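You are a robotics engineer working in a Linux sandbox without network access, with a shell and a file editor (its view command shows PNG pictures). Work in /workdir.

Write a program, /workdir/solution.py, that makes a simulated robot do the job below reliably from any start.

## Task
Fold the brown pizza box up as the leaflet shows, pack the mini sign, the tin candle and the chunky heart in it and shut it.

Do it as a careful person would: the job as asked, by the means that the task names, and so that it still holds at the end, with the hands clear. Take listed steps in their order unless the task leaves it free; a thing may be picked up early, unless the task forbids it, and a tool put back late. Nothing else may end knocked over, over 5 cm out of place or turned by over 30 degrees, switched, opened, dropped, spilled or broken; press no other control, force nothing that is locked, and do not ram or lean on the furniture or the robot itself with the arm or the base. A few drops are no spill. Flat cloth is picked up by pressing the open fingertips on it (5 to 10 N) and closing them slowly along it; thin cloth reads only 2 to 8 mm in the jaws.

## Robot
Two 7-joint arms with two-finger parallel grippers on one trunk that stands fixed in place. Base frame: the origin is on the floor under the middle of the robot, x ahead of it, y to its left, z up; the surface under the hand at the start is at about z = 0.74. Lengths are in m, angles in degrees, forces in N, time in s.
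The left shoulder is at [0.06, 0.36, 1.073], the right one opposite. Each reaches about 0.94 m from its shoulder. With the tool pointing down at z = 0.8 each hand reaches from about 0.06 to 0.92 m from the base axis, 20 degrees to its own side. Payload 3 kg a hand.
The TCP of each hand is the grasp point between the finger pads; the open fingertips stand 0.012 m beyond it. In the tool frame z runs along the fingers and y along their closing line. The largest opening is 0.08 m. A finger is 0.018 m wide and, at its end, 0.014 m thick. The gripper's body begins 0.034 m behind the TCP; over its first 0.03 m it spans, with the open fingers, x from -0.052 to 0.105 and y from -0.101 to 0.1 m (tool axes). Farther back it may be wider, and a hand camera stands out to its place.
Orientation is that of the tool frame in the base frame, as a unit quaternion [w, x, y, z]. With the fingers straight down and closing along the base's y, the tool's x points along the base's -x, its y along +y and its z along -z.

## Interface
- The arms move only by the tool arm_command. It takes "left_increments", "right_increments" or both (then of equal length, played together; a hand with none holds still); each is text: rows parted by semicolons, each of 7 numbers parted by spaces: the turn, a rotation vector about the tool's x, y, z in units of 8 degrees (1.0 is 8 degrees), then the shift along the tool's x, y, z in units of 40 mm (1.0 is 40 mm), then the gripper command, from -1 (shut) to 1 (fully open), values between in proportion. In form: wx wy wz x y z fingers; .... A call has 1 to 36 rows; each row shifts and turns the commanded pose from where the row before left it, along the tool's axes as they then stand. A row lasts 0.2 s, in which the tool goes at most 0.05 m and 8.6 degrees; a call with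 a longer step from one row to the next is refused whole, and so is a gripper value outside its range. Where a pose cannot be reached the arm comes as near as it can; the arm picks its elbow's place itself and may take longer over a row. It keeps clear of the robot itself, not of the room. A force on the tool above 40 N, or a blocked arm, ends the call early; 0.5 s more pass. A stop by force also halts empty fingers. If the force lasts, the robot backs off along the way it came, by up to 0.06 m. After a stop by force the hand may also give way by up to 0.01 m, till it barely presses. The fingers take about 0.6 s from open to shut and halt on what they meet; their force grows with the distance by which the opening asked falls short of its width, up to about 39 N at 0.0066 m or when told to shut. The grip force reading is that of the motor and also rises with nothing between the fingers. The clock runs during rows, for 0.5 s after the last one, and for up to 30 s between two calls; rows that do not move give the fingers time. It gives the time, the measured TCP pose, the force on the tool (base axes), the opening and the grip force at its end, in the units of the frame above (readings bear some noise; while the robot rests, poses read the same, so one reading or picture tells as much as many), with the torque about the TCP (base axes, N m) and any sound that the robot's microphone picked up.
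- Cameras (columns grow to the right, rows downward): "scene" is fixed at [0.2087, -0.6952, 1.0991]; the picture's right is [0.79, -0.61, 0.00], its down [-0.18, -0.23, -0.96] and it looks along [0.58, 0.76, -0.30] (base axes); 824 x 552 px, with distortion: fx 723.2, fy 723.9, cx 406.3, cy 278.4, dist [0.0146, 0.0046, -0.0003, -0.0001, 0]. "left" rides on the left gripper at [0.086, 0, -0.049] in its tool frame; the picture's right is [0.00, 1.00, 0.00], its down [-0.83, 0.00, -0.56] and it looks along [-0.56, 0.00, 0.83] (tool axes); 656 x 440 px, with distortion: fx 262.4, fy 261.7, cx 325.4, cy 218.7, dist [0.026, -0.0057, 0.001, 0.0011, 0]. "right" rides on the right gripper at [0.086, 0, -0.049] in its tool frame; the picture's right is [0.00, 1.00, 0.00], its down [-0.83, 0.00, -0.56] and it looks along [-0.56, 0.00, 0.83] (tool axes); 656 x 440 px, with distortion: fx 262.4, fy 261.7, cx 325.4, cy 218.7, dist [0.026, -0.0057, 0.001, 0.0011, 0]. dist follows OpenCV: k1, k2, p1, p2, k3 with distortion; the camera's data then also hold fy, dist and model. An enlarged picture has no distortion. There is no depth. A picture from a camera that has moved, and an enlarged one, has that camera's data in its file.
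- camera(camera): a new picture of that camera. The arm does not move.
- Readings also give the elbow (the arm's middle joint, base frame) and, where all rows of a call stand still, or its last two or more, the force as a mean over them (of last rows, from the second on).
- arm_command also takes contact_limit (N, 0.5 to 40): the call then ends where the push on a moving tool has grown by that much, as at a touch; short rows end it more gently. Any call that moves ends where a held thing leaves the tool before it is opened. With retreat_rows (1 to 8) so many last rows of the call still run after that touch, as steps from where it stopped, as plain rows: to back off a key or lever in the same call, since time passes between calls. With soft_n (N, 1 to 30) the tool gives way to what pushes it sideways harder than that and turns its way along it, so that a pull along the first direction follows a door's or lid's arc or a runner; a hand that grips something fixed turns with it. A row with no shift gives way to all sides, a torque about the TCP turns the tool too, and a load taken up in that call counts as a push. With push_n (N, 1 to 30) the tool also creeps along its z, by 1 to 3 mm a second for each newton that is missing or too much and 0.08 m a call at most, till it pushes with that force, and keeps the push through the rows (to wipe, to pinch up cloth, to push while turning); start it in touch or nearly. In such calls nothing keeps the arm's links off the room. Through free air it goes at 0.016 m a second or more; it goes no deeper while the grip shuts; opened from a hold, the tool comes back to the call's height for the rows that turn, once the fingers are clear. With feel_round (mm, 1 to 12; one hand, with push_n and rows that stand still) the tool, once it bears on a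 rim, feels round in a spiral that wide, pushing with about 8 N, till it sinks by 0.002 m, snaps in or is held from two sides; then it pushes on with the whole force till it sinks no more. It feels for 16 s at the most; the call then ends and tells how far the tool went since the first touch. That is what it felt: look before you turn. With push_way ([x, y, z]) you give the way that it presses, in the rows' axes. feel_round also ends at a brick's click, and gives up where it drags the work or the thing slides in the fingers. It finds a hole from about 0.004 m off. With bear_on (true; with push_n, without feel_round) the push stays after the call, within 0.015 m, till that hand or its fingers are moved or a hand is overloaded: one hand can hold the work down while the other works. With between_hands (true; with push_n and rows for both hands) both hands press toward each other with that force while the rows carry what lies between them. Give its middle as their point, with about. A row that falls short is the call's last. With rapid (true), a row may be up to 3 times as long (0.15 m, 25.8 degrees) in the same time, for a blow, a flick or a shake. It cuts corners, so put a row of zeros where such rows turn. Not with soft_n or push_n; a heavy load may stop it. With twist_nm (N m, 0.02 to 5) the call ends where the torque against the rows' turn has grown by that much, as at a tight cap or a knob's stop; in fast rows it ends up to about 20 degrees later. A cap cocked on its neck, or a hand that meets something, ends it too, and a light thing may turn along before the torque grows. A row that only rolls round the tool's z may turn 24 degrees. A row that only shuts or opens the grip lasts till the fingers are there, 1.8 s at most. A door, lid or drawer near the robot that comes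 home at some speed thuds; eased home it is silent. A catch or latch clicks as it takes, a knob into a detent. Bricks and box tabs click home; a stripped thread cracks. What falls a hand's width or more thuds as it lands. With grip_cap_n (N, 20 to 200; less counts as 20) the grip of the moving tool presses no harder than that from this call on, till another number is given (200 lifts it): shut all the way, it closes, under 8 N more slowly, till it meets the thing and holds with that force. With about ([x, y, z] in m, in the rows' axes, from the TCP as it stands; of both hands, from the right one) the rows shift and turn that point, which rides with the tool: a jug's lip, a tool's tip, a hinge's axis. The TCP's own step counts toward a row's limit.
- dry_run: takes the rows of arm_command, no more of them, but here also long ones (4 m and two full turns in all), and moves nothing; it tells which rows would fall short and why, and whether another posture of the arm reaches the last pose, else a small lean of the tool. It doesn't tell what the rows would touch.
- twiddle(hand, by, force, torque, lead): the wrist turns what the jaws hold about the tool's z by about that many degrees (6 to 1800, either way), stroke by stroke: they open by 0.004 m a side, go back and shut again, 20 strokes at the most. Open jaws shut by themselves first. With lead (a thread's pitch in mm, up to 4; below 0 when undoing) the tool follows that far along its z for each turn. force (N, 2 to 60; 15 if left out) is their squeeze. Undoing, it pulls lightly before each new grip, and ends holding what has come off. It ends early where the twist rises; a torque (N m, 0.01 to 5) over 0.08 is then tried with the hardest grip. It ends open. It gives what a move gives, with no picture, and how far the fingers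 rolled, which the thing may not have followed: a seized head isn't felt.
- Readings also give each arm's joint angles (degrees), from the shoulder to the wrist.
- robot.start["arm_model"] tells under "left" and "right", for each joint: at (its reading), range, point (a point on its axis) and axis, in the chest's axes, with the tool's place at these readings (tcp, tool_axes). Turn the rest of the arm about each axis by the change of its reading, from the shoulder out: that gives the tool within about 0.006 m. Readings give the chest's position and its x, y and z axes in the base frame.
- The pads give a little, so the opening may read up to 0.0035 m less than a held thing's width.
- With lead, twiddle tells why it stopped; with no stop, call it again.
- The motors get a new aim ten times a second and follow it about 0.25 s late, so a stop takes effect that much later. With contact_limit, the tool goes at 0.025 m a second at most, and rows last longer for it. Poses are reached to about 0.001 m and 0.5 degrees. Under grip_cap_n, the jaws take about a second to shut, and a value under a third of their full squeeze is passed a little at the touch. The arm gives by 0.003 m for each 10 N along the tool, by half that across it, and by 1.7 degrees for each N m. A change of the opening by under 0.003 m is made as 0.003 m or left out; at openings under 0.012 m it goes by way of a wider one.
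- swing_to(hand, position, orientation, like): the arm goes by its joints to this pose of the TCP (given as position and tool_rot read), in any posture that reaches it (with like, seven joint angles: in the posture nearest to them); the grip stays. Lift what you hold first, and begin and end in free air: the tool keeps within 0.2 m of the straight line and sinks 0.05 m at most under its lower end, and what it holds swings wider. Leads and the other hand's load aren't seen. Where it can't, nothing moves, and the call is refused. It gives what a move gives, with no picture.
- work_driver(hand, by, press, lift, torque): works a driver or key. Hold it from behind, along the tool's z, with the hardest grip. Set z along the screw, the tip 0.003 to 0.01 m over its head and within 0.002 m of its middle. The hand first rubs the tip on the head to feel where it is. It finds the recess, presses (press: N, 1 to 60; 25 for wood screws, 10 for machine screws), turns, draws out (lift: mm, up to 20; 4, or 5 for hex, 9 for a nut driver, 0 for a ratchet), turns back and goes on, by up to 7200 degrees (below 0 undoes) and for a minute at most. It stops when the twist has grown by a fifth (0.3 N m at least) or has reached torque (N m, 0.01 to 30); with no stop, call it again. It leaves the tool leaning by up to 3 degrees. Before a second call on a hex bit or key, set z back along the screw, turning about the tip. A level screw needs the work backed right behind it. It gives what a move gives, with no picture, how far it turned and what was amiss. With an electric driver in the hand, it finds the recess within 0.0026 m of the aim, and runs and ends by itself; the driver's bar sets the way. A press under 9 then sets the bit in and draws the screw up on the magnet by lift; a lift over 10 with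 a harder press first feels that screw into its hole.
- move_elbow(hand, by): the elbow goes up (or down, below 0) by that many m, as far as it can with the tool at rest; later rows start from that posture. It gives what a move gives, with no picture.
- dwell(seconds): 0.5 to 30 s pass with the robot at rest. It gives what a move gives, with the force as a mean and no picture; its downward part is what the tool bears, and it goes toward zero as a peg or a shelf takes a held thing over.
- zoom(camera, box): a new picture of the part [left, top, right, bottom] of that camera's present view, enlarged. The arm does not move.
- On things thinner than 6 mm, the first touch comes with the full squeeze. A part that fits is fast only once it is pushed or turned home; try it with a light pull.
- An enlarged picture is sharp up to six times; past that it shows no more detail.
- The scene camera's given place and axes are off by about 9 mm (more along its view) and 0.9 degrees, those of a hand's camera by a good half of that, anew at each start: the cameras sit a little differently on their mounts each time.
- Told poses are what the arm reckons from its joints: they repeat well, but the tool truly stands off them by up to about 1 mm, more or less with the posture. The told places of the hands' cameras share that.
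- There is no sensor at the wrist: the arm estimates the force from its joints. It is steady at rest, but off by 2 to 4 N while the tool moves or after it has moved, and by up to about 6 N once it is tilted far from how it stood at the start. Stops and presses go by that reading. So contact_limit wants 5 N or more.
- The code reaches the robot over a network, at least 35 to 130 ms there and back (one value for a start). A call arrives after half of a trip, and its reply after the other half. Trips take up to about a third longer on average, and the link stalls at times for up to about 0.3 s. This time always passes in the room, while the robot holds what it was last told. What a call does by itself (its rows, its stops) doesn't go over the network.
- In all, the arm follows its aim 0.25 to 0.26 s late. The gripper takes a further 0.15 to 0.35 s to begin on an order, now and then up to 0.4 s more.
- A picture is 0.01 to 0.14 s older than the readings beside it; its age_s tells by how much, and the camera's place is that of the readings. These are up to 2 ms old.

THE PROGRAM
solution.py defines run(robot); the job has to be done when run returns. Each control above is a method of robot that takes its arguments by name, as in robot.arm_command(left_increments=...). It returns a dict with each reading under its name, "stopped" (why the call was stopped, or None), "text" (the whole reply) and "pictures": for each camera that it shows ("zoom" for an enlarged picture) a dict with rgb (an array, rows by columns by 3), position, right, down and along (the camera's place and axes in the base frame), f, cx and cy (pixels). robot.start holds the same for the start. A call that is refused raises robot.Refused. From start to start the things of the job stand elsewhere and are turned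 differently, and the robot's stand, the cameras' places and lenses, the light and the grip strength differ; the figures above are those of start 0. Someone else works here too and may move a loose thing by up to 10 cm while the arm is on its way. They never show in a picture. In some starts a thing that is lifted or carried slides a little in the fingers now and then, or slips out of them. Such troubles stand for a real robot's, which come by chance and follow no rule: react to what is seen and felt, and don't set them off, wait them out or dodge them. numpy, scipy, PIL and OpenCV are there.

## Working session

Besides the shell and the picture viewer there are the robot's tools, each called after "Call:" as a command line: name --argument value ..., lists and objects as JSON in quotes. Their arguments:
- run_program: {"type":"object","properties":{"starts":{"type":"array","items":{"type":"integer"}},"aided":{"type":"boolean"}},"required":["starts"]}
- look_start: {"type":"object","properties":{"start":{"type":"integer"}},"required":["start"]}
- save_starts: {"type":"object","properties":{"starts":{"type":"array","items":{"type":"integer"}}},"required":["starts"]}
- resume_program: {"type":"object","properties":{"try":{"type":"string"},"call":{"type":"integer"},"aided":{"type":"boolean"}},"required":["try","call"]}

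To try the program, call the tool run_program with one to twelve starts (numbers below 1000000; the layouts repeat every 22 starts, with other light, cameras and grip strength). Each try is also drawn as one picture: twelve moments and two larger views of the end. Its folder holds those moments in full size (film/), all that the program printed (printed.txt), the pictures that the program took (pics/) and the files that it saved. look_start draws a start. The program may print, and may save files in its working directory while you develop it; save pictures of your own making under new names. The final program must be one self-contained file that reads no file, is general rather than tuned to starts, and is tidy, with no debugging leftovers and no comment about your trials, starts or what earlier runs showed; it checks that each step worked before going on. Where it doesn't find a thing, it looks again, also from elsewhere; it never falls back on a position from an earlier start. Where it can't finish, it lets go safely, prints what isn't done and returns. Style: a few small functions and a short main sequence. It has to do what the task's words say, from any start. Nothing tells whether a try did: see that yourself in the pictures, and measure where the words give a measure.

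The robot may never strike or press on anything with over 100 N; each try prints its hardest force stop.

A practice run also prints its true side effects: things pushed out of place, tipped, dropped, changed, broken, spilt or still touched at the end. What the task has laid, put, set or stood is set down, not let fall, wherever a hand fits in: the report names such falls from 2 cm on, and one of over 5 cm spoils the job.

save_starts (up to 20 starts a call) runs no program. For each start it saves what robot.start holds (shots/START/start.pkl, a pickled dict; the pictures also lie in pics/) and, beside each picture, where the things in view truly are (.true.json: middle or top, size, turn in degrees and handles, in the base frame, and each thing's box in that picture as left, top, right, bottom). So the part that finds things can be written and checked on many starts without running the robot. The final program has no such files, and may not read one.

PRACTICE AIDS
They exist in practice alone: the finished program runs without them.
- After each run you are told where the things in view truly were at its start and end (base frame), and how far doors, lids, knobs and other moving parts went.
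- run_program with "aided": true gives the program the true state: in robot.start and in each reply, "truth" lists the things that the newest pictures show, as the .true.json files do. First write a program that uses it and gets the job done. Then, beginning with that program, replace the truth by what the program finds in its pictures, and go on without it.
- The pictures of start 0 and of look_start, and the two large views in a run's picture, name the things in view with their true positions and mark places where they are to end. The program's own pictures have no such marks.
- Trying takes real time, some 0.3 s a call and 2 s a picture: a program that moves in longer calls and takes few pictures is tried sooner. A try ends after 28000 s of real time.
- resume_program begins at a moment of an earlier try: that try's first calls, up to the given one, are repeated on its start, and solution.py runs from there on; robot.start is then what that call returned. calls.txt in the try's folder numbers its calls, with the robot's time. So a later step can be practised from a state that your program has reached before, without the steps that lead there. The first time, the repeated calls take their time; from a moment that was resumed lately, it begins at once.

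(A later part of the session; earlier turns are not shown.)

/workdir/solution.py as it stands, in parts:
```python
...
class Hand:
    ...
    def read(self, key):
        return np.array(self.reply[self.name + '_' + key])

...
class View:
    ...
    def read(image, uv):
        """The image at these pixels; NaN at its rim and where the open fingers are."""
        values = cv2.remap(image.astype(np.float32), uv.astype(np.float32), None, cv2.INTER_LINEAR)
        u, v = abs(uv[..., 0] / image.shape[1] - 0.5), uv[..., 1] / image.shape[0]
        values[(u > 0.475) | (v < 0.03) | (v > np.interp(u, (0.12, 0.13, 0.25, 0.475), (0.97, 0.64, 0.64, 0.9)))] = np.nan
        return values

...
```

Call:
run_program --starts '[5003,5009,5012,216,110,114]' --aided true

```text
start 5003: the program ran to its end; ended at 997 s after 433 calls; force stops 0; side effects: none; picture: runs/183_start5003/film.png
truly, at the start (base frame, m): brown pizza box middle [0.656, 0.148, 0.741], turned -168.0 degrees; mini sign middle [0.626, -0.231, 0.751], turned 38.0 degrees; brown pizza box inside top [0.657, 0.146, 0.743], turned -168.0 degrees; tin candle middle [0.899, -0.216, 0.756], turned -74.0 degrees; chunky heart middle [0.753, 0.411, 0.75], turned 79.0 degrees; brown pizza box right lid wing middle [0.606, -0.097, 0.741], turned to 0.0 degrees (shut 90.0, open 0.0); brown pizza box lid flap middle [0.726, -0.177, 0.741], turned to 0.0 degrees (shut 90.0, open 0.0); brown pizza box lid middle [0.704, -0.073, 0.741], turned to -0.0 degrees (shut 90.0, open 0.0); brown pizza box right front ear middle [0.524, 0.24, 0.741], turned to 0.0 degrees (shut 90.0, open 0.0); brown pizza box right back ear middle [0.573, 0.012, 0.741], turned to 0.0 degrees (shut 90.0, open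 0.0); brown pizza box wall top middle [0.626, 0.288, 0.742], turned to -0.0 degrees (shut 90.0, open 0.0); brown pizza box inner wall middle [0.621, 0.314, 0.742], turned to 0.0 degrees (shut 90.0, open 0.0); brown pizza box front wall middle [0.632, 0.261, 0.741], turned to 0.0 degrees (shut 90.0, open 0.0); brown pizza box right side middle [0.548, 0.125, 0.741], turned to 0.0 degrees (shut 90.0, open 0.0); brown pizza box back wall middle [0.681, 0.035, 0.742], turned to 0.0 degrees (shut 90.0, open 0.0); brown pizza box left lid wing middle [0.803, -0.055, 0.741], turned to 0.0 degrees (shut 90.0, open 0.0)
truly, at the end (base frame, m): brown pizza box middle [0.535, -0.026, 0.741], turned 119.0 degrees; brown pizza box inside top [0.534, -0.027, 0.743], turned 119.0 degrees; brown pizza box lid middle [0.531, -0.029, 0.786], turned to 91.7 degrees (shut 90.0, open 0.0); brown pizza box wall top middle [0.612, 0.017, 0.79], turned to 83.5 degrees (shut 90.0, open 0.0); brown pizza box right lid wing middle [0.493, 0.045, 0.767], turned to 87.7 degrees (shut 90.0, open 0.0); brown pizza box right side middle [0.493, 0.049, 0.766], turned to 89.4 degrees (shut 90.0, open 0.0); brown pizza box left lid wing middle [0.574, -0.099, 0.767], turned to 87.7 degrees (shut 90.0, open 0.0); brown pizza box left side middle [0.578, -0.102, 0.766], turned to 89.4 degrees (shut 90.0, open 0.0); brown pizza box inner wall middle [0.609, 0.015, 0.767], turned to 95.6 degrees (shut 90.0, open 0.0); brown pizza box lid flap middle [0.605, 0.013, 0.763], turned to 92.8 degrees (shut 90.0, open 0.0); brown pizza box front wall middle [0.615, 0.019, 0.766], turned to 89.4 degrees (shut 90.0, open 0.0); brown pizza box right back ear middle [0.429, -0.018, 0.766], turned to 90.0 degrees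 (shut 90.0, open 0.0); brown pizza box back wall middle [0.456, -0.071, 0.766], turned to 90.5 degrees (shut 90.0, open 0.0); tea towel middle [0.608, -0.457, 0.757], its own corners [[0.734, -0.455, 0.742], [0.639, -0.447, 0.741], [0.485, -0.525, 0.741], [0.557, -0.415, 0.755]], 19% lying open
truly, parts that move: brown pizza box right lid wing turns from 90 (shut) to 0 (open) degrees: 0 at the start, 0 to 96.4 on the way, 87.7 at the end; brown pizza box lid flap turns from 90 (shut) to 0 (open) degrees: 0 at the start, 0 to 170.6 on the way, 92.8 at the end; brown pizza box lid turns from 90 (shut) to 0 (open) degrees: -0 at the start, -1 to 91.7 on the way, 91.7 at the end; brown pizza box right front ear turns from 90 (shut) to 0 (open) degrees: 0 at the start, -74.3 to 99.3 on the way, 89.6 at the end; brown pizza box right back ear turns from 90 (shut) to 0 (open) degrees: 0 at the start, -74.3 to 90 on the way, 90 at the end; brown pizza box wall top turns from 90 (shut) to 0 (open) degrees: -0 at the start, -0 to 88.7 on the way, 83.5 at the end; brown pizza box inner wall turns from 90 (shut) to 0 (open) degrees: 0 at the start, 0 to 118.5 on the way, 95.6 at the end; brown pizza box front wall turns from 90 (shut) to 0 (open) degrees: 0 at the start, 0 to 91.9 on the way, 89.4 at the end

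start 5009: the program ran to its end; ended at 937 s after 411 calls; force stops 0; side effects: none; picture: runs/183_start5009/film.png
truly, at the start (base frame, m): brown pizza box middle [0.679, 0.094, 0.741], turned 175.0 degrees; mini sign middle [0.866, -0.297, 0.751], turned 38.0 degrees; brown pizza box inside top [0.679, 0.093, 0.743], turned 175.0 degrees; tin candle middle [0.505, -0.264, 0.756], turned 85.0 degrees; chunky heart middle [0.629, 0.358, 0.75], turned 23.0 degrees; brown pizza box lid flap middle [0.648, -0.237, 0.741], turned to 0.0 degrees (shut 90.0, open 0.0); brown pizza box right front ear middle [0.58, 0.221, 0.741], turned to -0.0 degrees (shut 90.0, open 0.0); brown pizza box right side middle [0.569, 0.105, 0.741], turned to 0.0 degrees (shut 90.0, open 0.0); brown pizza box lid middle [0.658, -0.131, 0.741], turned to 0.0 degrees (shut 90.0, open 0.0); brown pizza box right lid wing middle [0.557, -0.125, 0.741], turned to 0.0 degrees (shut 90.0, open 0.0); brown pizza box left lid wing middle [0.758, -0.144, 0.741], turned to 0.0 degrees (shut 90.0, open 0.0); brown pizza box front wall middle [0.69, 0.21, 0.741], turned to -0.0 degrees (shut 90.0, open 0.0); brown pizza box wall top middle [0.693, 0.237, 0.741], turned to -0.0 degrees (shut 90.0, open 0.0); brown pizza box inner wall middle [0.695, 0.264, 0.741], turned to 0.0 degrees (shut 90.0, open 0.0); brown pizza box right back ear middle [0.558, -0.01, 0.741], turned to 0.0 degrees (shut 90.0, open 0.0); brown pizza box back wall middle [0.668, -0.021, 0.741], turned to -0.0 degrees (shut 90.0, open 0.0)
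truly, at the end (base frame, m): brown pizza box middle [0.534, -0.029, 0.741], turned 121.0 degrees; brown pizza box inside top [0.532, -0.03, 0.743], turned 121.0 degrees; brown pizza box lid middle [0.53, -0.032, 0.786], turned to 91.7 degrees (shut 90.0, open 0.0); brown pizza box wall top middle [0.61, 0.016, 0.79], turned to 84.9 degrees (shut 90.0, open 0.0); brown pizza box right lid wing middle [0.49, 0.041, 0.767], turned to 87.7 degrees (shut 90.0, open 0.0); brown pizza box right side middle [0.489, 0.045, 0.766], turned to 89.4 degrees (shut 90.0, open 0.0); brown pizza box left lid wing middle [0.574, -0.101, 0.767], turned to 87.7 degrees (shut 90.0, open 0.0); brown pizza box left side middle [0.578, -0.104, 0.766], turned to 89.4 degrees (shut 90.0, open 0.0); brown pizza box inner wall middle [0.606, 0.014, 0.766], turned to 94.2 degrees (shut 90.0, open 0.0); brown pizza box lid flap middle [0.602, 0.011, 0.763], turned to 93.8 degrees (shut 90.0, open 0.0); brown pizza box front wall middle [0.613, 0.018, 0.766], turned to 89.4 degrees (shut 90.0, open 0.0); brown pizza box right back ear middle [0.427, -0.023, 0.766], turned to 90.0 degrees (shut 90.0, open 0.0); brown pizza box back wall middle [0.455, -0.076, 0.766], turned to 90.5 degrees (shut 90.0, open 0.0); box leaflet middle [0.924, -0.012, 0.873], turned -97.0 degrees; tea towel middle [0.608, -0.557, 0.757], its own corners [[0.734, -0.555, 0.742], [0.639, -0.547, 0.741], [0.485, -0.625, 0.741], [0.557, -0.516, 0.755]], 19% lying open
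truly, parts that move: brown pizza box lid flap turns from 90 (shut) to 0 (open) degrees: 0 at the start, 0 to 172 on the way, 93.8 at the end; brown pizza box right front ear turns from 90 (shut) to 0 (open) degrees: -0 at the start, -75.2 to 99.5 on the way, 89.6 at the end; brown pizza box right side turns from 90 (shut) to 0 (open) degrees: 0 at the start, 0 to 160 on the way, 89.4 at the end; brown pizza box lid turns from 90 (shut) to 0 (open) degrees: 0 at the start, -1.1 to 91.7 on the way, 91.7 at the end; brown pizza box right lid wing turns from 90 (shut) to 0 (open) degrees: 0 at the start, 0 to 93.6 on the way, 87.7 at the end; brown pizza box left lid wing turns from 90 (shut) to 0 (open) degrees: 0 at the start, 0 to 103.8 on the way, 87.7 at the end; brown pizza box front wall turns from 90 (shut) to 0 (open) degrees: -0 at the start, -0 to 91.9 on the way, 89.4 at the end; brown pizza box wall top turns from 90 (shut) to 0 (open) degrees: -0 at the start, -0 to 90 on the way, 84.9 at the end

start 5012: the program ran to its end; ended at 952 s after 420 calls; force stops 0; side effects: none; picture: runs/183_start5012/film.png
truly, at the start (base frame, m): brown pizza box middle [0.663, 0.114, 0.741], turned -172.0 degrees; mini sign middle [0.574, -0.286, 0.751], turned -113.0 degrees; brown pizza box inside top [0.663, 0.113, 0.743], turned -172.0 degrees; tin candle middle [0.907, -0.268, 0.756], turned -127.0 degrees; chunky heart middle [0.6, 0.362, 0.75], turned 81.0 degrees; brown pizza box right front ear middle [0.538, 0.216, 0.741], turned to -0.0 degrees (shut 90.0, open 0.0); brown pizza box right lid wing middle [0.594, -0.126, 0.741], turned to 0.0 degrees (shut 90.0, open 0.0); brown pizza box right side middle [0.553, 0.1,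 0.741], turned to 0.0 degrees (shut 90.0, open 0.0); brown pizza box lid flap middle [0.708, -0.215, 0.741], turned to 0.0 degrees (shut 90.0, open 0.0); brown pizza box front wall middle [0.648, 0.229, 0.741], turned to -0.0 degrees (shut 90.0, open 0.0); brown pizza box wall top middle [0.644, 0.256, 0.741], turned to -0.0 degrees (shut 90.0, open 0.0); brown pizza box inner wall middle [0.64, 0.283, 0.741], turned to 0.0 degrees (shut 90.0, open 0.0); brown pizza box lid middle [0.694, -0.11, 0.741], turned to 0.0 degrees (shut 90.0, open 0.0); brown pizza box right back ear middle [0.569, -0.015, 0.741], turned to 0.0 degrees (shut 90.0, open 0.0); brown pizza box back wall middle [0.679, 0.0, 0.741], turned to -0.0 degrees (shut 90.0, open 0.0); brown pizza box left lid wing middle [0.794, -0.099, 0.741], turned to 0.0 degrees (shut 90.0, open 0.0)
truly, at the end (base frame, m): brown pizza box middle [0.535, -0.028, 0.741], turned 120.0 degrees; brown pizza box inside top [0.534, -0.029, 0.743], turned 120.0 degrees; brown pizza box lid middle [0.532, -0.03, 0.786], turned to 91.7 degrees (shut 90.0, open 0.0); brown pizza box wall top middle [0.612, 0.017, 0.79], turned to 83.0 degrees (shut 90.0, open 0.0); brown pizza box right lid wing middle [0.492, 0.042, 0.767], turned to 87.7 degrees (shut 90.0, open 0.0); brown pizza box right side middle [0.492, 0.047, 0.766], turned to 89.4 degrees (shut 90.0, open 0.0); brown pizza box left lid wing middle [0.576, -0.1, 0.767], turned to 87.7 degrees (shut 90.0, open 0.0); brown pizza box left side middle [0.579, -0.103, 0.766], turned to 89.4 degrees (shut 90.0, open 0.0); brown pizza box inner wall middle [0.608, 0.015, 0.767], turned to 96.1 degrees (shut 90.0, open 0.0); brown pizza box lid flap middle [0.604,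 0.012, 0.763], turned to 93.7 degrees (shut 90.0, open 0.0); brown pizza box front wall middle [0.615, 0.018, 0.766], turned to 89.4 degrees (shut 90.0, open 0.0); brown pizza box left back ear middle [0.49, -0.124, 0.766], turned to 90.0 degrees (shut 90.0, open 0.0); brown pizza box back wall middle [0.457, -0.074, 0.766], turned to 90.5 degrees (shut 90.0, open 0.0); tea towel middle [0.608, -0.557, 0.757], its own corners [[0.734, -0.555, 0.742], [0.639, -0.547, 0.741], [0.485, -0.625, 0.741], [0.557, -0.516, 0.755]], 19% lying open; box leaflet middle [0.934, 0.096, 0.873], turned -90.0 degrees
truly, parts that move: brown pizza box right front ear turns from 90 (shut) to 0 (open) degrees: -0 at the start, -76 to 98.9 on the way, 89.6 at the end; brown pizza box right lid wing turns from 90 (shut) to 0 (open) degrees: 0 at the start, 0 to 94.7 on the way, 87.7 at the end; brown pizza box right side turns from 90 (shut) to 0 (open) degrees: 0 at the start, 0 to 160.2 on the way, 89.4 at the end; brown pizza box lid flap turns from 90 (shut) to 0 (open) degrees: 0 at the start, 0 to 172 on the way, 93.7 at the end; brown pizza box front wall turns from 90 (shut) to 0 (open) degrees: -0 at the start, -0 to 91.7 on the way, 89.4 at the end; brown pizza box wall top turns from 90 (shut) to 0 (open) degrees: -0 at the start, -0 to 88.6 on the way, 83 at the end; brown pizza box inner wall turns from 90 (shut) to 0 (open) degrees: 0 at the start, 0 to 120.7 on the way, 96.1 at the end; brown pizza box lid turns from 90 (shut) to 0 (open) degrees: 0 at the start, -1.2 to 91.7 on the way, 91.7 at the end

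start 216: the program ran to its end; ended at 941 s after 424 calls; force stops 0; side effects: none; picture: runs/183_start216/film.png
truly, at the start (base frame, m): brown pizza box middle [0.663, 0.114, 0.741], turned -172.0 degrees; mini sign middle [0.574, -0.286, 0.751], turned -113.0 degrees; brown pizza box inside top [0.663, 0.113, 0.743], turned -172.0 degrees; tin candle middle [0.907, -0.268, 0.756], turned -127.0 degrees; chunky heart middle [0.6, 0.362, 0.75], turned 81.0 degrees; brown pizza box right front ear middle [0.538, 0.216, 0.741], turned to -0.0 degrees (shut 90.0, open 0.0); brown pizza box inner wall middle [0.64, 0.283, 0.741], turned to 0.0 degrees (shut 90.0, open 0.0); brown pizza box wall top middle [0.644, 0.256, 0.741], turned to -0.0 degrees (shut 90.0, open 0.0); brown pizza box front wall middle [0.648, 0.229, 0.741], turned to -0.0 degrees (shut 90.0, open 0.0); brown pizza box right side middle [0.553, 0.1, 0.741], turned to 0.0 degrees (shut 90.0, open 0.0); brown pizza box left front ear middle [0.757, 0.246, 0.741], turned to -0.0 degrees (shut 90.0, open 0.0); brown pizza box right lid wing middle [0.594, -0.126, 0.741], turned to 0.0 degrees (shut 90.0, open 0.0); brown pizza box left side middle [0.773, 0.129, 0.741], turned to 0.0 degrees (shut 90.0, open 0.0); brown pizza box lid flap middle [0.708, -0.215, 0.741], turned to 0.0 degrees (shut 90.0, open 0.0); brown pizza box lid middle [0.694, -0.11, 0.741], turned to 0.0 degrees (shut 90.0, open 0.0); brown pizza box right back ear middle [0.569, -0.015, 0.741], turned to 0.0 degrees (shut 90.0, open 0.0)
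truly, at the end (base frame, m): brown pizza box middle [0.535, -0.031, 0.741], turned 121.0 degrees; brown pizza box inside top [0.534, -0.032, 0.743], turned 121.0 degrees; brown pizza box lid middle [0.531, -0.033, 0.786], turned to 91.7 degrees (shut 90.0, open 0.0); brown pizza box wall top middle [0.611, 0.015, 0.79], turned to 88.1 degrees (shut 90.0, open 0.0); brown pizza box right lid wing middle [0.491, 0.039, 0.767], turned to 87.7 degrees (shut 90.0, open 0.0); brown pizza box right side middle [0.49, 0.043, 0.766], turned to 89.4 degrees (shut 90.0, open 0.0); brown pizza box left lid wing middle [0.576, -0.103, 0.767], turned to 87.7 degrees (shut 90.0, open 0.0); brown pizza box left side middle [0.58, -0.105, 0.766], turned to 89.4 degrees (shut 90.0, open 0.0); brown pizza box inner wall middle [0.608, 0.013, 0.766], turned to 91.0 degrees (shut 90.0, open 0.0); brown pizza box lid flap middle [0.604, 0.011, 0.763], turned to 93.7 degrees (shut 90.0, open 0.0); brown pizza box front wall middle [0.614, 0.017, 0.766], turned to 89.4 degrees (shut 90.0, open 0.0); brown pizza box right back ear middle [0.429, -0.025, 0.766], turned to 90.0 degrees (shut 90.0, open 0.0); brown pizza box back wall middle [0.457, -0.078, 0.766], turned to 90.5 degrees (shut 90.0, open 0.0); tea towel middle [0.608, -0.557, 0.757], its own corners [[0.734, -0.555, 0.742], [0.639, -0.547, 0.741], [0.485, -0.625, 0.741], [0.557, -0.516, 0.755]], 19% lying open; box leaflet middle [0.934, 0.096, 0.873], turned -90.0 degrees
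truly, parts that move: brown pizza box right front ear turns from 90 (shut) to 0 (open) degrees: -0 at the start, -76.2 to 99.9 on the way, 89.6 at the end; brown pizza box inner wall turns from 90 (shut) to 0 (open) degrees: 0 at the start, 0 to 111.3 on the way, 91 at the end; brown pizza box wall top turns from 90 (shut) to 0 (open) degrees: -0 at the start, -0 to 96.2 on the way, 88.1 at the end; brown pizza box front wall turns from 90 (shut) to 0 (open) degrees: -0 at the start, -0 to 91.3 on the way, 89.4 at the end; brown pizza box right side turns from 90 (shut) to 0 (open) degrees: 0 at the start, -0.3 to 160.3 on the way, 89.4 at the end; brown pizza box left front ear turns from 90 (shut) to 0 (open) degrees: -0 at the start, -75.9 to 97.6 on the way, 89.6 at the end; brown pizza box right lid wing turns from 90 (shut) to 0 (open) degrees: 0 at the start, 0 to 97.8 on the way, 87.7 at the end; brown pizza box left side turns from 90 (shut) to 0 (open) degrees: 0 at the start, 0 to 160.3 on the way, 89.4 at the end

start 110: the program ran to its end; ended at 886 s after 387 calls; force stops 0; side effects: none; picture: runs/183_start110/film.png
truly, at the start (base frame, m): brown pizza box middle [0.717, 0.069, 0.741], turned 166.0 degrees; mini sign middle [0.622, -0.329, 0.751], turned 2.0 degrees; brown pizza box inside top [0.717, 0.068, 0.743], turned 166.0 degrees; tin candle middle [0.753, -0.321, 0.756], turned -12.0 degrees; chunky heart middle [0.87, 0.33, 0.75], turned -91.0 degrees; brown pizza box right front ear middle [0.639, 0.211, 0.741], turned to -0.0 degrees (shut 90.0, open 0.0); brown pizza box right side middle [0.61, 0.097, 0.741], turned to 0.0 degrees (shut 90.0, open 0.0); brown pizza box front wall middle [0.746,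 0.182, 0.741], turned to -0.0 degrees (shut 90.0, open 0.0); brown pizza box right back ear middle [0.582, -0.015, 0.741], turned to 0.0 degrees (shut 90.0, open 0.0); brown pizza box wall top middle [0.753, 0.208, 0.741], turned to -0.0 degrees (shut 90.0, open 0.0); brown pizza box inner wall middle [0.76, 0.234, 0.741], turned to 0.0 degrees (shut 90.0, open 0.0); brown pizza box lid flap middle [0.635, -0.252, 0.741], turned to 0.0 degrees (shut 90.0, open 0.0); brown pizza box right lid wing middle [0.563, -0.128, 0.741], turned to 0.0 degrees (shut 90.0, open 0.0); brown pizza box back wall middle [0.688, -0.043, 0.741], turned to -0.0 degrees (shut 90.0, open 0.0); brown pizza box lid middle [0.661, -0.15, 0.741], turned to 0.0 degrees (shut 90.0, open 0.0); brown pizza box left front ear middle [0.853, 0.156, 0.741], turned to -0.0 degrees (shut 90.0, open 0.0)
truly, at the end (base frame, m): brown pizza box middle [0.635, 0.043, 0.741], turned 122.0 degrees; brown pizza box inside top [0.633, 0.042, 0.743], turned 122.0 degrees; brown pizza box lid middle [0.631, 0.041, 0.786], turned to 91.7 degrees (shut 90.0, open 0.0); brown pizza box wall top middle [0.71, 0.09, 0.79], turned to 82.6 degrees (shut 90.0, open 0.0); brown pizza box right lid wing middle [0.589, 0.113, 0.767], turned to 87.7 degrees (shut 90.0, open 0.0); brown pizza box right side middle [0.589, 0.117, 0.766], turned to 89.4 degrees (shut 90.0, open 0.0); brown pizza box left lid wing middle [0.677, -0.028, 0.767], turned to 87.7 degrees (shut 90.0, open 0.0); brown pizza box left side middle [0.681, -0.03, 0.766], turned to 89.4 degrees (shut 90.0, open 0.0); brown pizza box inner wall middle [0.707, 0.088, 0.767], turned to 96.5 degrees (shut 90.0, open 0.0); brown pizza box lid flap middle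 [0.703, 0.085, 0.763], turned to 93.5 degrees (shut 90.0, open 0.0); brown pizza box front wall middle [0.713, 0.092, 0.766], turned to 89.4 degrees (shut 90.0, open 0.0); brown pizza box right back ear middle [0.528, 0.048, 0.766], turned to 90.0 degrees (shut 90.0, open 0.0); brown pizza box left back ear middle [0.591, -0.054, 0.766], turned to 90.0 degrees (shut 90.0, open 0.0); brown pizza box back wall middle [0.557, -0.005, 0.766], turned to 90.5 degrees (shut 90.0, open 0.0); box leaflet middle [1.033, -0.099, 0.873], turned -101.0 degrees
truly, parts that move: brown pizza box right front ear turns from 90 (shut) to 0 (open) degrees: -0 at the start, -73.4 to 99.8 on the way, 89.6 at the end; brown pizza box right side turns from 90 (shut) to 0 (open) degrees: 0 at the start, 0 to 159.5 on the way, 89.4 at the end; brown pizza box front wall turns from 90 (shut) to 0 (open) degrees: -0 at the start, -0 to 92 on the way, 89.4 at the end; brown pizza box right back ear turns from 90 (shut) to 0 (open) degrees: 0 at the start, -73.3 to 90 on the way, 90 at the end; brown pizza box wall top turns from 90 (shut) to 0 (open) degrees: -0 at the start, -0 to 88.7 on the way, 82.6 at the end; brown pizza box inner wall turns from 90 (shut) to 0 (open) degrees: 0 at the start, 0 to 121.7 on the way, 96.5 at the end; brown pizza box lid flap turns from 90 (shut) to 0 (open) degrees: 0 at the start, 0 to 172 on the way, 93.5 at the end; brown pizza box right lid wing turns from 90 (shut) to 0 (open) degrees: 0 at the start, -0.2 to 93.4 on the way, 87.7 at the end

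start 114: the program ran to its end; ended at 910 s after 382 calls; force stops 0; side effects: none; picture: runs/183_start114/film.png
truly, at the start (base frame, m): brown pizza box middle [0.723, -0.142, 0.741], turned -175.0 degrees; mini sign middle [0.576, -0.48, 0.751], turned -153.0 degrees; brown pizza box inside top [0.723, -0.144, 0.743], turned -175.0 degrees; tin candle middle [0.553, -0.352, 0.756], turned 82.0 degrees; chunky heart middle [0.829, 0.226, 0.75], turned -1.0 degrees; brown pizza box inner wall middle [0.709, 0.027, 0.741], turned to 0.0 degrees (shut 90.0, open 0.0); brown pizza box wall top middle [0.711, 0.0, 0.741], turned to -0.0 degrees (shut 90.0, open 0.0); brown pizza box front wall middle [0.713, -0.027, 0.741], turned to -0.0 degrees (shut 90.0, open 0.0); brown pizza box right front ear middle [0.603, -0.034, 0.741], turned to -0.0 degrees (shut 90.0, open 0.0); brown pizza box left front ear middle [0.823, -0.016, 0.741], turned to -0.0 degrees (shut 90.0, open 0.0); brown pizza box right back ear middle [0.622, -0.266, 0.741], turned to 0.0 degrees (shut 90.0, open 0.0); brown pizza box right lid wing middle [0.641, -0.379, 0.741], turned to 0.0 degrees (shut 90.0, open 0.0); brown pizza box right side middle [0.613, -0.151, 0.741], turned to 0.0 degrees (shut 90.0, open 0.0); brown pizza box left side middle [0.833, -0.133, 0.741], turned to 0.0 degrees (shut 90.0, open 0.0); brown pizza box back wall middle [0.732, -0.258, 0.741], turned to -0.0 degrees (shut 90.0, open 0.0); brown pizza box lid middle [0.741, -0.368, 0.741], turned to 0.0 degrees (shut 90.0, open 0.0)
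truly, at the end (base frame, m): brown pizza box middle [0.585, 0.01, 0.741], turned 121.0 degrees; brown pizza box inside top [0.583, 0.009, 0.743], turned 121.0 degrees; brown pizza box lid middle [0.581, 0.008, 0.786], turned to 91.8 degrees (shut 90.0, open 0.0); brown pizza box wall top middle [0.661, 0.055, 0.79], turned to 87.6 degrees (shut 90.0, open 0.0); brown pizza box right lid wing middle [0.541, 0.08, 0.767], turned to 87.7 degrees (shut 90.0, open 0.0); brown pizza box right side middle [0.541, 0.085, 0.766], turned to 89.4 degrees (shut 90.0, open 0.0); brown pizza box left lid wing middle [0.625, -0.062, 0.767], turned to 87.7 degrees (shut 90.0, open 0.0); brown pizza box left side middle [0.629, -0.065, 0.766], turned to 89.4 degrees (shut 90.0, open 0.0); brown pizza box inner wall middle [0.658, 0.053, 0.766], turned to 91.5 degrees (shut 90.0, open 0.0); brown pizza box lid flap middle [0.653, 0.05, 0.763], turned to 94.3 degrees (shut 90.0, open 0.0); brown pizza box front wall middle [0.664, 0.057, 0.766], turned to 89.4 degrees (shut 90.0, open 0.0); brown pizza box back wall middle [0.506, -0.037, 0.766], turned to 90.5 degrees (shut 90.0, open 0.0); box leaflet middle [0.964, -0.154, 0.873], turned -88.0 degrees
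truly, parts that move: brown pizza box inner wall turns from 90 (shut) to 0 (open) degrees: 0 at the start, 0 to 108.4 on the way, 91.5 at the end; brown pizza box wall top turns from 90 (shut) to 0 (open) degrees: -0 at the start, -0 to 90.2 on the way, 87.6 at the end; brown pizza box front wall turns from 90 (shut) to 0 (open) degrees: -0 at the start, -0 to 91.3 on the way, 89.4 at the end; brown pizza box right front ear turns from 90 (shut) to 0 (open) degrees: -0 at the start, -76.7 to 100.1 on the way, 89.6 at the end; brown pizza box left front ear turns from 90 (shut) to 0 (open) degrees: -0 at the start, -76.2 to 97.2 on the way, 89.6 at the end; brown pizza box right back ear turns from 90 (shut) to 0 (open) degrees: 0 at the start, -76.7 to 90 on the way, 90 at the end; brown pizza box right lid wing turns from 90 (shut) to 0 (open) degrees: 0 at the start, 0 to 96.1 on the way, 87.7 at the end; brown pizza box right side turns from 90 (shut) to 0 (open) degrees: 0 at the start, -0.2 to 160.5 on the way, 89.4 at the end
```

```bash
cd /workdir && sh dev/build && cp solution.py dev/final_184.py && wc -l solution.py && diff dev/final_165.py solution.py; python3 -c "import ast;ast.parse(open('/workdir/solution.py').read())"; python3 dev/sm.py 183 | tail -60
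```

```text
1472 solution.py
838c838
<     hand.shift(d, step=4)
---
>     hand.shift(d, step=4, contact_limit=20)
1084,1085c1084,1087
<     level = pad.where()[2]
<     pad.hand.shift(pad.crease.R @ vec(-9, 0, 0), step=0.6, contact_limit=7)
---
>     level, beyond = pad.where()[2], pad.hand.p + pad.crease.R @ vec(-9, 0, 0)
>     # Feel for the edge twice: a touch read too early would leave a gap, across which the push would strike it.
>     for _ in range(2):
>         pad.hand.go((beyond, None, None), step=0.6, contact_limit=7)
1415c1417
<     for tries_left in range(4, -1, -1):
---
>     for tries_left in range(6, -1, -1):
183_start110 {8 sign right G h 181 0 0 r69} low-0.4 d@23 su@34 AGAIN:square_up@44 ffs@53 bb ERR@80[-1.1 -2.8  0.4] fns@80 ERR@95[-1.1 -2.9  0. ] ffe@95 cf@111 bbb ERR@143[-0.4 -2.7  0.1] rf@143 ERR@172[ 0.1 -2.8 -0. ] fbe@172 ERR@189[-2.  -2.8  0.1] ffw@189 bb ERR@214[-1.6 -2.8  0.3] fnw@214 ff@228 bb ll@254 rb@269 st@284 {300 sign right G h 181 0 0 r65} low-0.1 {319 candle right G h 240 0 0 r80} low1.0 {338 heart left G h 88 0 10 r168} low7.0 tw@354 ANG@369:fw=60(87) pl@369 | END  lid=89(92) bw=90() flap=94(94) fw=88(88) nw=88(88) 
183_start114 {8 candle right G h 240 0 0 r42} low-0.3 d@23 su@35 ffs@45 bb fns@72 ffe@87 cf@103 bbb rf@135 fbe@166 ffw@183 bb fnw@208 ff@222 bb ll@248 rb@263 st@277 {293 sign right G h 207 0 0 r23} low0.0 {312 candle right G h 240 0 0 r106} low0.9 {331 heart left G h 178 0 0 r65} low-0.6 tw@349 ANG@364:fw=41(87) pl@364 | END  lid=87(92) bw=91() flap=94(94) fw=87(88) nw=88(88) 
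183_start216 {8 sign right G h 248 0 0 r205} low-0.7 {25 heart left G h 81 0 0 r158} low-0.3 d@40 su@51 ffs@61 bb fns@88 ffe@103 cf@119 bbb rf@151 fbe@182 ffw@198 bbb fnw@231 ff@245 bb ll@271 rb@286 st@300 {316 sign right G h 226 0 0 r131} low-0.3 {335 candle right G h 195 -24 0 r38} low0.9 {355 candle right G h 240 0 0 r93} low0.1 {374 heart left G h 82 0 0 r136} low-0.4 tw@391 pl@406 | END  lid=88(92) bw=90() flap=94(94) fw=87(88) nw=89(88) 
183_start5003 {8 sign right G h 218 0 0 r181} low-0.4 d@23 su@34 ffs@44 bb fns@71 ffe@86 cf@102 bbb rf@134 ERR@162[ 0.6 -2.7 -0.4] fbe@162 ffw@178 bb fnw@203 ff@217 bb ll@243 rb@258 st@272 {288 sign right G h 196 0 0 r83} low-0.2 {307 candle right G h 210 -24 0 r57} low0.7 {327 candle right G h 240 0 0 r105} low-0.6 {347 heart left G h 80 0 0 r34} {357 heart left G h 80 0 0 r35} {362 heart left G h 80 -8 5 r13} low2.7 {382 heart left G h 102 0 0 r31} low-0.1 tw@400 ANG@415:fw=41(87) pl@415 | END  lid=91(92) bw=91() flap=94(93) fw=88(88) nw=88(88) 
183_start5009 {8 candle right G h 240 0 0 r215} low0.3 d@23 su@34 ffs@45 bbb fns@80 ffe@95 cf@111 bbb rf@143 fbe@168 ffw@184 bbb fnw@217 ff@231 bb ll@257 rb@272 st@286 {302 sign right G h 218 -24 0 r13} low-1.4 {322 sign right G h 216 0 0 r28} low-0.1 {341 candle right G h 240 0 0 r40} low-0.2 {360 heart left G h 204 0 0 r180} low-0.2 tw@378 ANG@393:fw=41(87) pl@393 | END  lid=91(92) bw=91() flap=94(94) fw=88(88) nw=88(88) 
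183_start5012 {8 sign right G h 248 0 0 r209} low0.4 {25 heart left G h 82 0 0 r158} low0.0 d@40 su@51 ffs@61 bb fns@88 ffe@103 cf@119 bbb rf@151 fbe@178 ffw@194 bbb fnw@227 ff@241 bb ll@267 rb@282 st@296 {312 sign right G h 248 0 0 r130} low0.1 {331 candle right G h 195 -24 0 r39} low-0.7 {351 candle right G h 240 0 0 r93} low-0.4 {370 heart left G h 82 0 0 r136} low-0.4 tw@387 ERR@402[ 4.1  1.9 -0.4] ANG@402:fw=42(87) pl@402 | END  lid=91(92) bw=91() flap=94(94) fw=88(88) nw=88(88) 
```

Call:
run_program --starts '[5013,5014,5015,5016,5017,5018,5019,5020,5021,5022,5023,5024]'

```text
start 5013: the program ran to its end; ended at 939 s after 420 calls; force stops 0; side effects: none; picture: runs/184_start5013/film.png
truly, at the start (base frame, m): brown pizza box middle [0.608, 0.016, 0.741], turned -173.0 degrees; mini sign middle [0.538, -0.375, 0.751], turned -118.0 degrees; brown pizza box inside top [0.608, 0.014, 0.743], turned -173.0 degrees; tin candle middle [0.875, -0.31, 0.756], turned -101.0 degrees; chunky heart middle [0.712, 0.261, 0.75], turned -158.0 degrees; brown pizza box wall top middle [0.591, 0.158, 0.741], turned to -0.0 degrees (shut 90.0, open 0.0); brown pizza box inner wall middle [0.588, 0.185, 0.741], turned to 0.0 degrees (shut 90.0, open 0.0); brown pizza box front wall middle [0.594, 0.131, 0.741], turned to -0.0 degrees (shut 90.0, open 0.0); brown pizza box right front ear middle [0.484, 0.12, 0.741], turned to -0.0 degrees (shut 90.0, open 0.0); brown pizza box right side middle [0.498, 0.003, 0.741], turned to 0.0 degrees (shut 90.0, open 0.0); brown pizza box left front ear middle [0.704, 0.146, 0.741], turned to -0.0 degrees (shut 90.0, open 0.0); brown pizza box right lid wing middle [0.535, -0.224, 0.741], turned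 to 0.0 degrees (shut 90.0, open 0.0); brown pizza box lid flap middle [0.647, -0.314, 0.741], turned to 0.0 degrees (shut 90.0, open 0.0); brown pizza box lid middle [0.635, -0.209, 0.741], turned to 0.0 degrees (shut 90.0, open 0.0); brown pizza box left side middle [0.718, 0.029, 0.741], turned to 0.0 degrees (shut 90.0, open 0.0); brown pizza box right back ear middle [0.512, -0.111, 0.741], turned to 0.0 degrees (shut 90.0, open 0.0)
truly, at the end (base frame, m): brown pizza box middle [0.529, -0.029, 0.741], turned 119.0 degrees; brown pizza box inside top [0.527, -0.03, 0.743], turned 119.0 degrees; brown pizza box lid middle [0.525, -0.031, 0.786], turned to 91.7 degrees (shut 90.0, open 0.0); brown pizza box wall top middle [0.606, 0.014, 0.79], turned to 83.2 degrees (shut 90.0, open 0.0); brown pizza box right lid wing middle [0.486, 0.042, 0.767], turned to 87.7 degrees (shut 90.0, open 0.0); brown pizza box right side middle [0.486, 0.046, 0.766], turned to 89.4 degrees (shut 90.0, open 0.0); brown pizza box right front ear middle [0.578, 0.064, 0.766], turned to 89.6 degrees (shut 90.0, open 0.0); brown pizza box left lid wing middle [0.567, -0.102, 0.767], turned to 87.7 degrees (shut 90.0, open 0.0); brown pizza box left side middle [0.571, -0.105, 0.766], turned to 89.4 degrees (shut 90.0, open 0.0); brown pizza box inner wall middle [0.603, 0.012, 0.767], turned to 95.9 degrees (shut 90.0, open 0.0); brown pizza box lid flap middle [0.598, 0.01, 0.763], turned to 94.2 degrees (shut 90.0, open 0.0); brown pizza box front wall middle [0.609, 0.016, 0.766], turned to 89.4 degrees (shut 90.0, open 0.0); brown pizza box right back ear middle [0.423, -0.02, 0.766], turned to 90.0 degrees (shut 90.0, open 0.0); brown pizza box back wall middle [0.449, -0.074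, 0.766], turned to 90.5 degrees (shut 90.0, open 0.0); box leaflet middle [0.902, -0.016, 0.873], turned -82.0 degrees; tea towel middle [0.608, -0.557, 0.757], its own corners [[0.734, -0.555, 0.742], [0.639, -0.547, 0.741], [0.485, -0.625, 0.741], [0.557, -0.516, 0.755]], 19% lying open
truly, parts that move: brown pizza box wall top turns from 90 (shut) to 0 (open) degrees: -0 at the start, -0 to 88.6 on the way, 83.2 at the end; brown pizza box inner wall turns from 90 (shut) to 0 (open) degrees: 0 at the start, 0 to 120.5 on the way, 95.9 at the end; brown pizza box front wall turns from 90 (shut) to 0 (open) degrees: -0 at the start, -0 to 91.8 on the way, 89.4 at the end; brown pizza box right front ear turns from 90 (shut) to 0 (open) degrees: -0 at the start, -76.4 to 99 on the way, 89.6 at the end; brown pizza box right side turns from 90 (shut) to 0 (open) degrees: 0 at the start, 0 to 160.4 on the way, 89.4 at the end; brown pizza box left front ear turns from 90 (shut) to 0 (open) degrees: -0 at the start, -75.6 to 101.6 on the way, 89.6 at the end; brown pizza box right lid wing turns from 90 (shut) to 0 (open) degrees: 0 at the start, 0 to 100.7 on the way, 87.7 at the end; brown pizza box lid flap turns from 90 (shut) to 0 (open) degrees: 0 at the start, 0 to 172 on the way, 94.2 at the end

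start 5014: the program ran to its end; ended at 895 s after 401 calls; force stops 0; side effects: none; picture: runs/184_start5014/film.png
truly, at the start (base frame, m): brown pizza box middle [0.697, 0.058, 0.741], turned 176.0 degrees; mini sign middle [0.622, -0.367, 0.751], turned 48.0 degrees; brown pizza box inside top [0.697, 0.056, 0.743], turned 176.0 degrees; tin candle middle [0.921, -0.348, 0.756], turned 166.0 degrees; chunky heart middle [0.816, 0.318, 0.75], turned -15.0 degrees; brown pizza box lid flap middle [0.677, -0.274, 0.741], turned to 0.0 degrees (shut 90.0, open 0.0); brown pizza box right lid wing middle [0.583, -0.165, 0.741], turned to 0.0 degrees (shut 90.0, open 0.0); brown pizza box lid middle [0.683, -0.168, 0.741], turned to 0.0 degrees (shut 90.0, open 0.0); brown pizza box left lid wing middle [0.784, -0.178, 0.741], turned to 0.0 degrees (shut 90.0, open 0.0); brown pizza box right front ear middle [0.594, 0.182, 0.741], turned to -0.0 degrees (shut 90.0, open 0.0); brown pizza box right back ear middle [0.58, -0.051, 0.741], turned to 0.0 degrees (shut 90.0, open 0.0); brown pizza box back wall middle [0.69, -0.058, 0.741], turned to -0.0 degrees (shut 90.0, open 0.0); brown pizza box right side middle [0.587, 0.064, 0.741], turned to 0.0 degrees (shut 90.0, open 0.0); brown pizza box wall top middle [0.706, 0.201, 0.741], turned to -0.0 degrees (shut 90.0, open 0.0); brown pizza box front wall middle [0.705, 0.173, 0.741], turned to -0.0 degrees (shut 90.0, open 0.0); brown pizza box inner wall middle [0.708, 0.227, 0.741], turned to 0.0 degrees (shut 90.0, open 0.0)
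truly, at the end (base frame, m): brown pizza box middle [0.634, 0.043, 0.741], turned 122.0 degrees; brown pizza box inside top [0.632, 0.042, 0.743], turned 122.0 degrees; brown pizza box lid middle [0.63, 0.041, 0.786], turned to 91.7 degrees (shut 90.0, open 0.0); brown pizza box wall top middle [0.709, 0.089, 0.79], turned to 89.5 degrees (shut 90.0, open 0.0); brown pizza box right lid wing middle [0.589, 0.112, 0.767], turned to 87.8 degrees (shut 90.0, open 0.0); brown pizza box right side middle [0.588, 0.117, 0.766], turned to 89.4 degrees (shut 90.0, open 0.0); brown pizza box left lid wing middle [0.675, -0.029, 0.767], turned to 87.7 degrees (shut 90.0, open 0.0); brown pizza box left side middle [0.679, -0.031, 0.766], turned to 89.4 degrees (shut 90.0, open 0.0); brown pizza box inner wall middle [0.706, 0.087, 0.766], turned to 89.6 degrees (shut 90.0, open 0.0); brown pizza box lid flap middle [0.701, 0.085, 0.763], turned to 94.4 degrees (shut 90.0, open 0.0); brown pizza box front wall middle [0.712, 0.091, 0.766], turned to 89.4 degrees (shut 90.0, open 0.0); brown pizza box left back ear middle [0.59, -0.054, 0.766], turned to 90.0 degrees (shut 90.0, open 0.0); brown pizza box back wall middle [0.556, -0.005, 0.766], turned to 90.5 degrees (shut 90.0, open 0.0); box leaflet middle [1.057, 0.018, 0.873], turned -89.0 degrees
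truly, parts that move: brown pizza box lid flap turns from 90 (shut) to 0 (open) degrees: 0 at the start, 0 to 172 on the way, 94.4 at the end; brown pizza box right lid wing turns from 90 (shut) to 0 (open) degrees: 0 at the start, 0 to 92.1 on the way, 87.8 at the end; brown pizza box lid turns from 90 (shut) to 0 (open) degrees: 0 at the start, -1 to 91.7 on the way, 91.7 at the end; brown pizza box left lid wing turns from 90 (shut) to 0 (open) degrees: 0 at the start, 0 to 99.8 on the way, 87.7 at the end; brown pizza box right front ear turns from 90 (shut) to 0 (open) degrees: -0 at the start, -72.4 to 99.5 on the way, 89.6 at the end; brown pizza box right back ear turns from 90 (shut) to 0 (open) degrees: 0 at the start, -72.3 to 90 on the way, 90 at the end; brown pizza box back wall turns from 90 (shut) to 0 (open) degrees: -0 at the start, -0.6 to 90.5 on the way, 90.5 at the end; brown pizza box right side turns from 90 (shut) to 0 (open) degrees: 0 at the start, -0.2 to 159.1 on the way, 89.4 at the end

start 5015: the program ran to its end; ended at 895 s after 408 calls; force stops 0; side effects: none; picture: runs/184_start5015/film.png
truly, at the start (base frame, m): brown pizza box middle [0.666, 0.054, 0.741], turned -176.0 degrees; mini sign middle [0.92, -0.337, 0.751], turned -136.0 degrees; brown pizza box inside top [0.666, 0.052, 0.743], turned -176.0 degrees; tin candle middle [0.696, -0.378, 0.756], turned -150.0 degrees; chunky heart middle [0.675, 0.329, 0.75], turned 87.0 degrees; brown pizza box lid flap middle [0.691, -0.278, 0.741], turned to 0.0 degrees (shut 90.0, open 0.0); brown pizza box inner wall middle [0.653, 0.223, 0.741], turned to 0.0 degrees (shut 90.0, open 0.0); brown pizza box wall top middle [0.655, 0.196, 0.741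], turned to -0.0 degrees (shut 90.0, open 0.0); brown pizza box front wall middle [0.657, 0.169, 0.741], turned to -0.0 degrees (shut 90.0, open 0.0); brown pizza box right lid wing middle [0.583, -0.183, 0.741], turned to 0.0 degrees (shut 90.0, open 0.0); brown pizza box right front ear middle [0.546, 0.162, 0.741], turned to -0.0 degrees (shut 90.0, open 0.0); brown pizza box lid middle [0.683, -0.172, 0.741], turned to 0.0 degrees (shut 90.0, open 0.0); brown pizza box left front ear middle [0.767, 0.179, 0.741], turned to -0.0 degrees (shut 90.0, open 0.0); brown pizza box left lid wing middle [0.783, -0.168, 0.741], turned to 0.0 degrees (shut 90.0, open 0.0); brown pizza box right side middle [0.555, 0.045, 0.741], turned to -0.0 degrees (shut 90.0, open 0.0); brown pizza box right back ear middle [0.564, -0.07, 0.741], turned to 0.0 degrees (shut 90.0, open 0.0)
truly, at the end (base frame, m): brown pizza box middle [0.633, 0.048, 0.741], turned 120.0 degrees; brown pizza box inside top [0.632, 0.047, 0.743], turned 120.0 degrees; brown pizza box lid middle [0.629, 0.046, 0.786], turned to 91.7 degrees (shut 90.0, open 0.0); brown pizza box wall top middle [0.71, 0.092, 0.79], turned to 86.6 degrees (shut 90.0, open 0.0); brown pizza box right lid wing middle [0.59, 0.119, 0.767], turned to 87.7 degrees (shut 90.0, open 0.0); brown pizza box right side middle [0.59, 0.123, 0.766], turned to 89.4 degrees (shut 90.0, open 0.0); brown pizza box left lid wing middle [0.673, -0.025, 0.767], turned to 87.8 degrees (shut 90.0, open 0.0); brown pizza box left side middle [0.676, -0.027, 0.766], turned to 89.4 degrees (shut 90.0, open 0.0); brown pizza box inner wall middle [0.706, 0.09, 0.766], turned to 92.6 degrees (shut 90.0, open 0.0); brown pizza box lid flap middle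 [0.702, 0.088, 0.763], turned to 94.3 degrees (shut 90.0, open 0.0); brown pizza box front wall middle [0.713, 0.094, 0.766], turned to 89.4 degrees (shut 90.0, open 0.0); brown pizza box right back ear middle [0.527, 0.056, 0.766], turned to 90.0 degrees (shut 90.0, open 0.0); brown pizza box back wall middle [0.554, 0.002, 0.766], turned to 90.5 degrees (shut 90.0, open 0.0); box leaflet middle [1.03, -0.05, 0.873], turned -95.0 degrees
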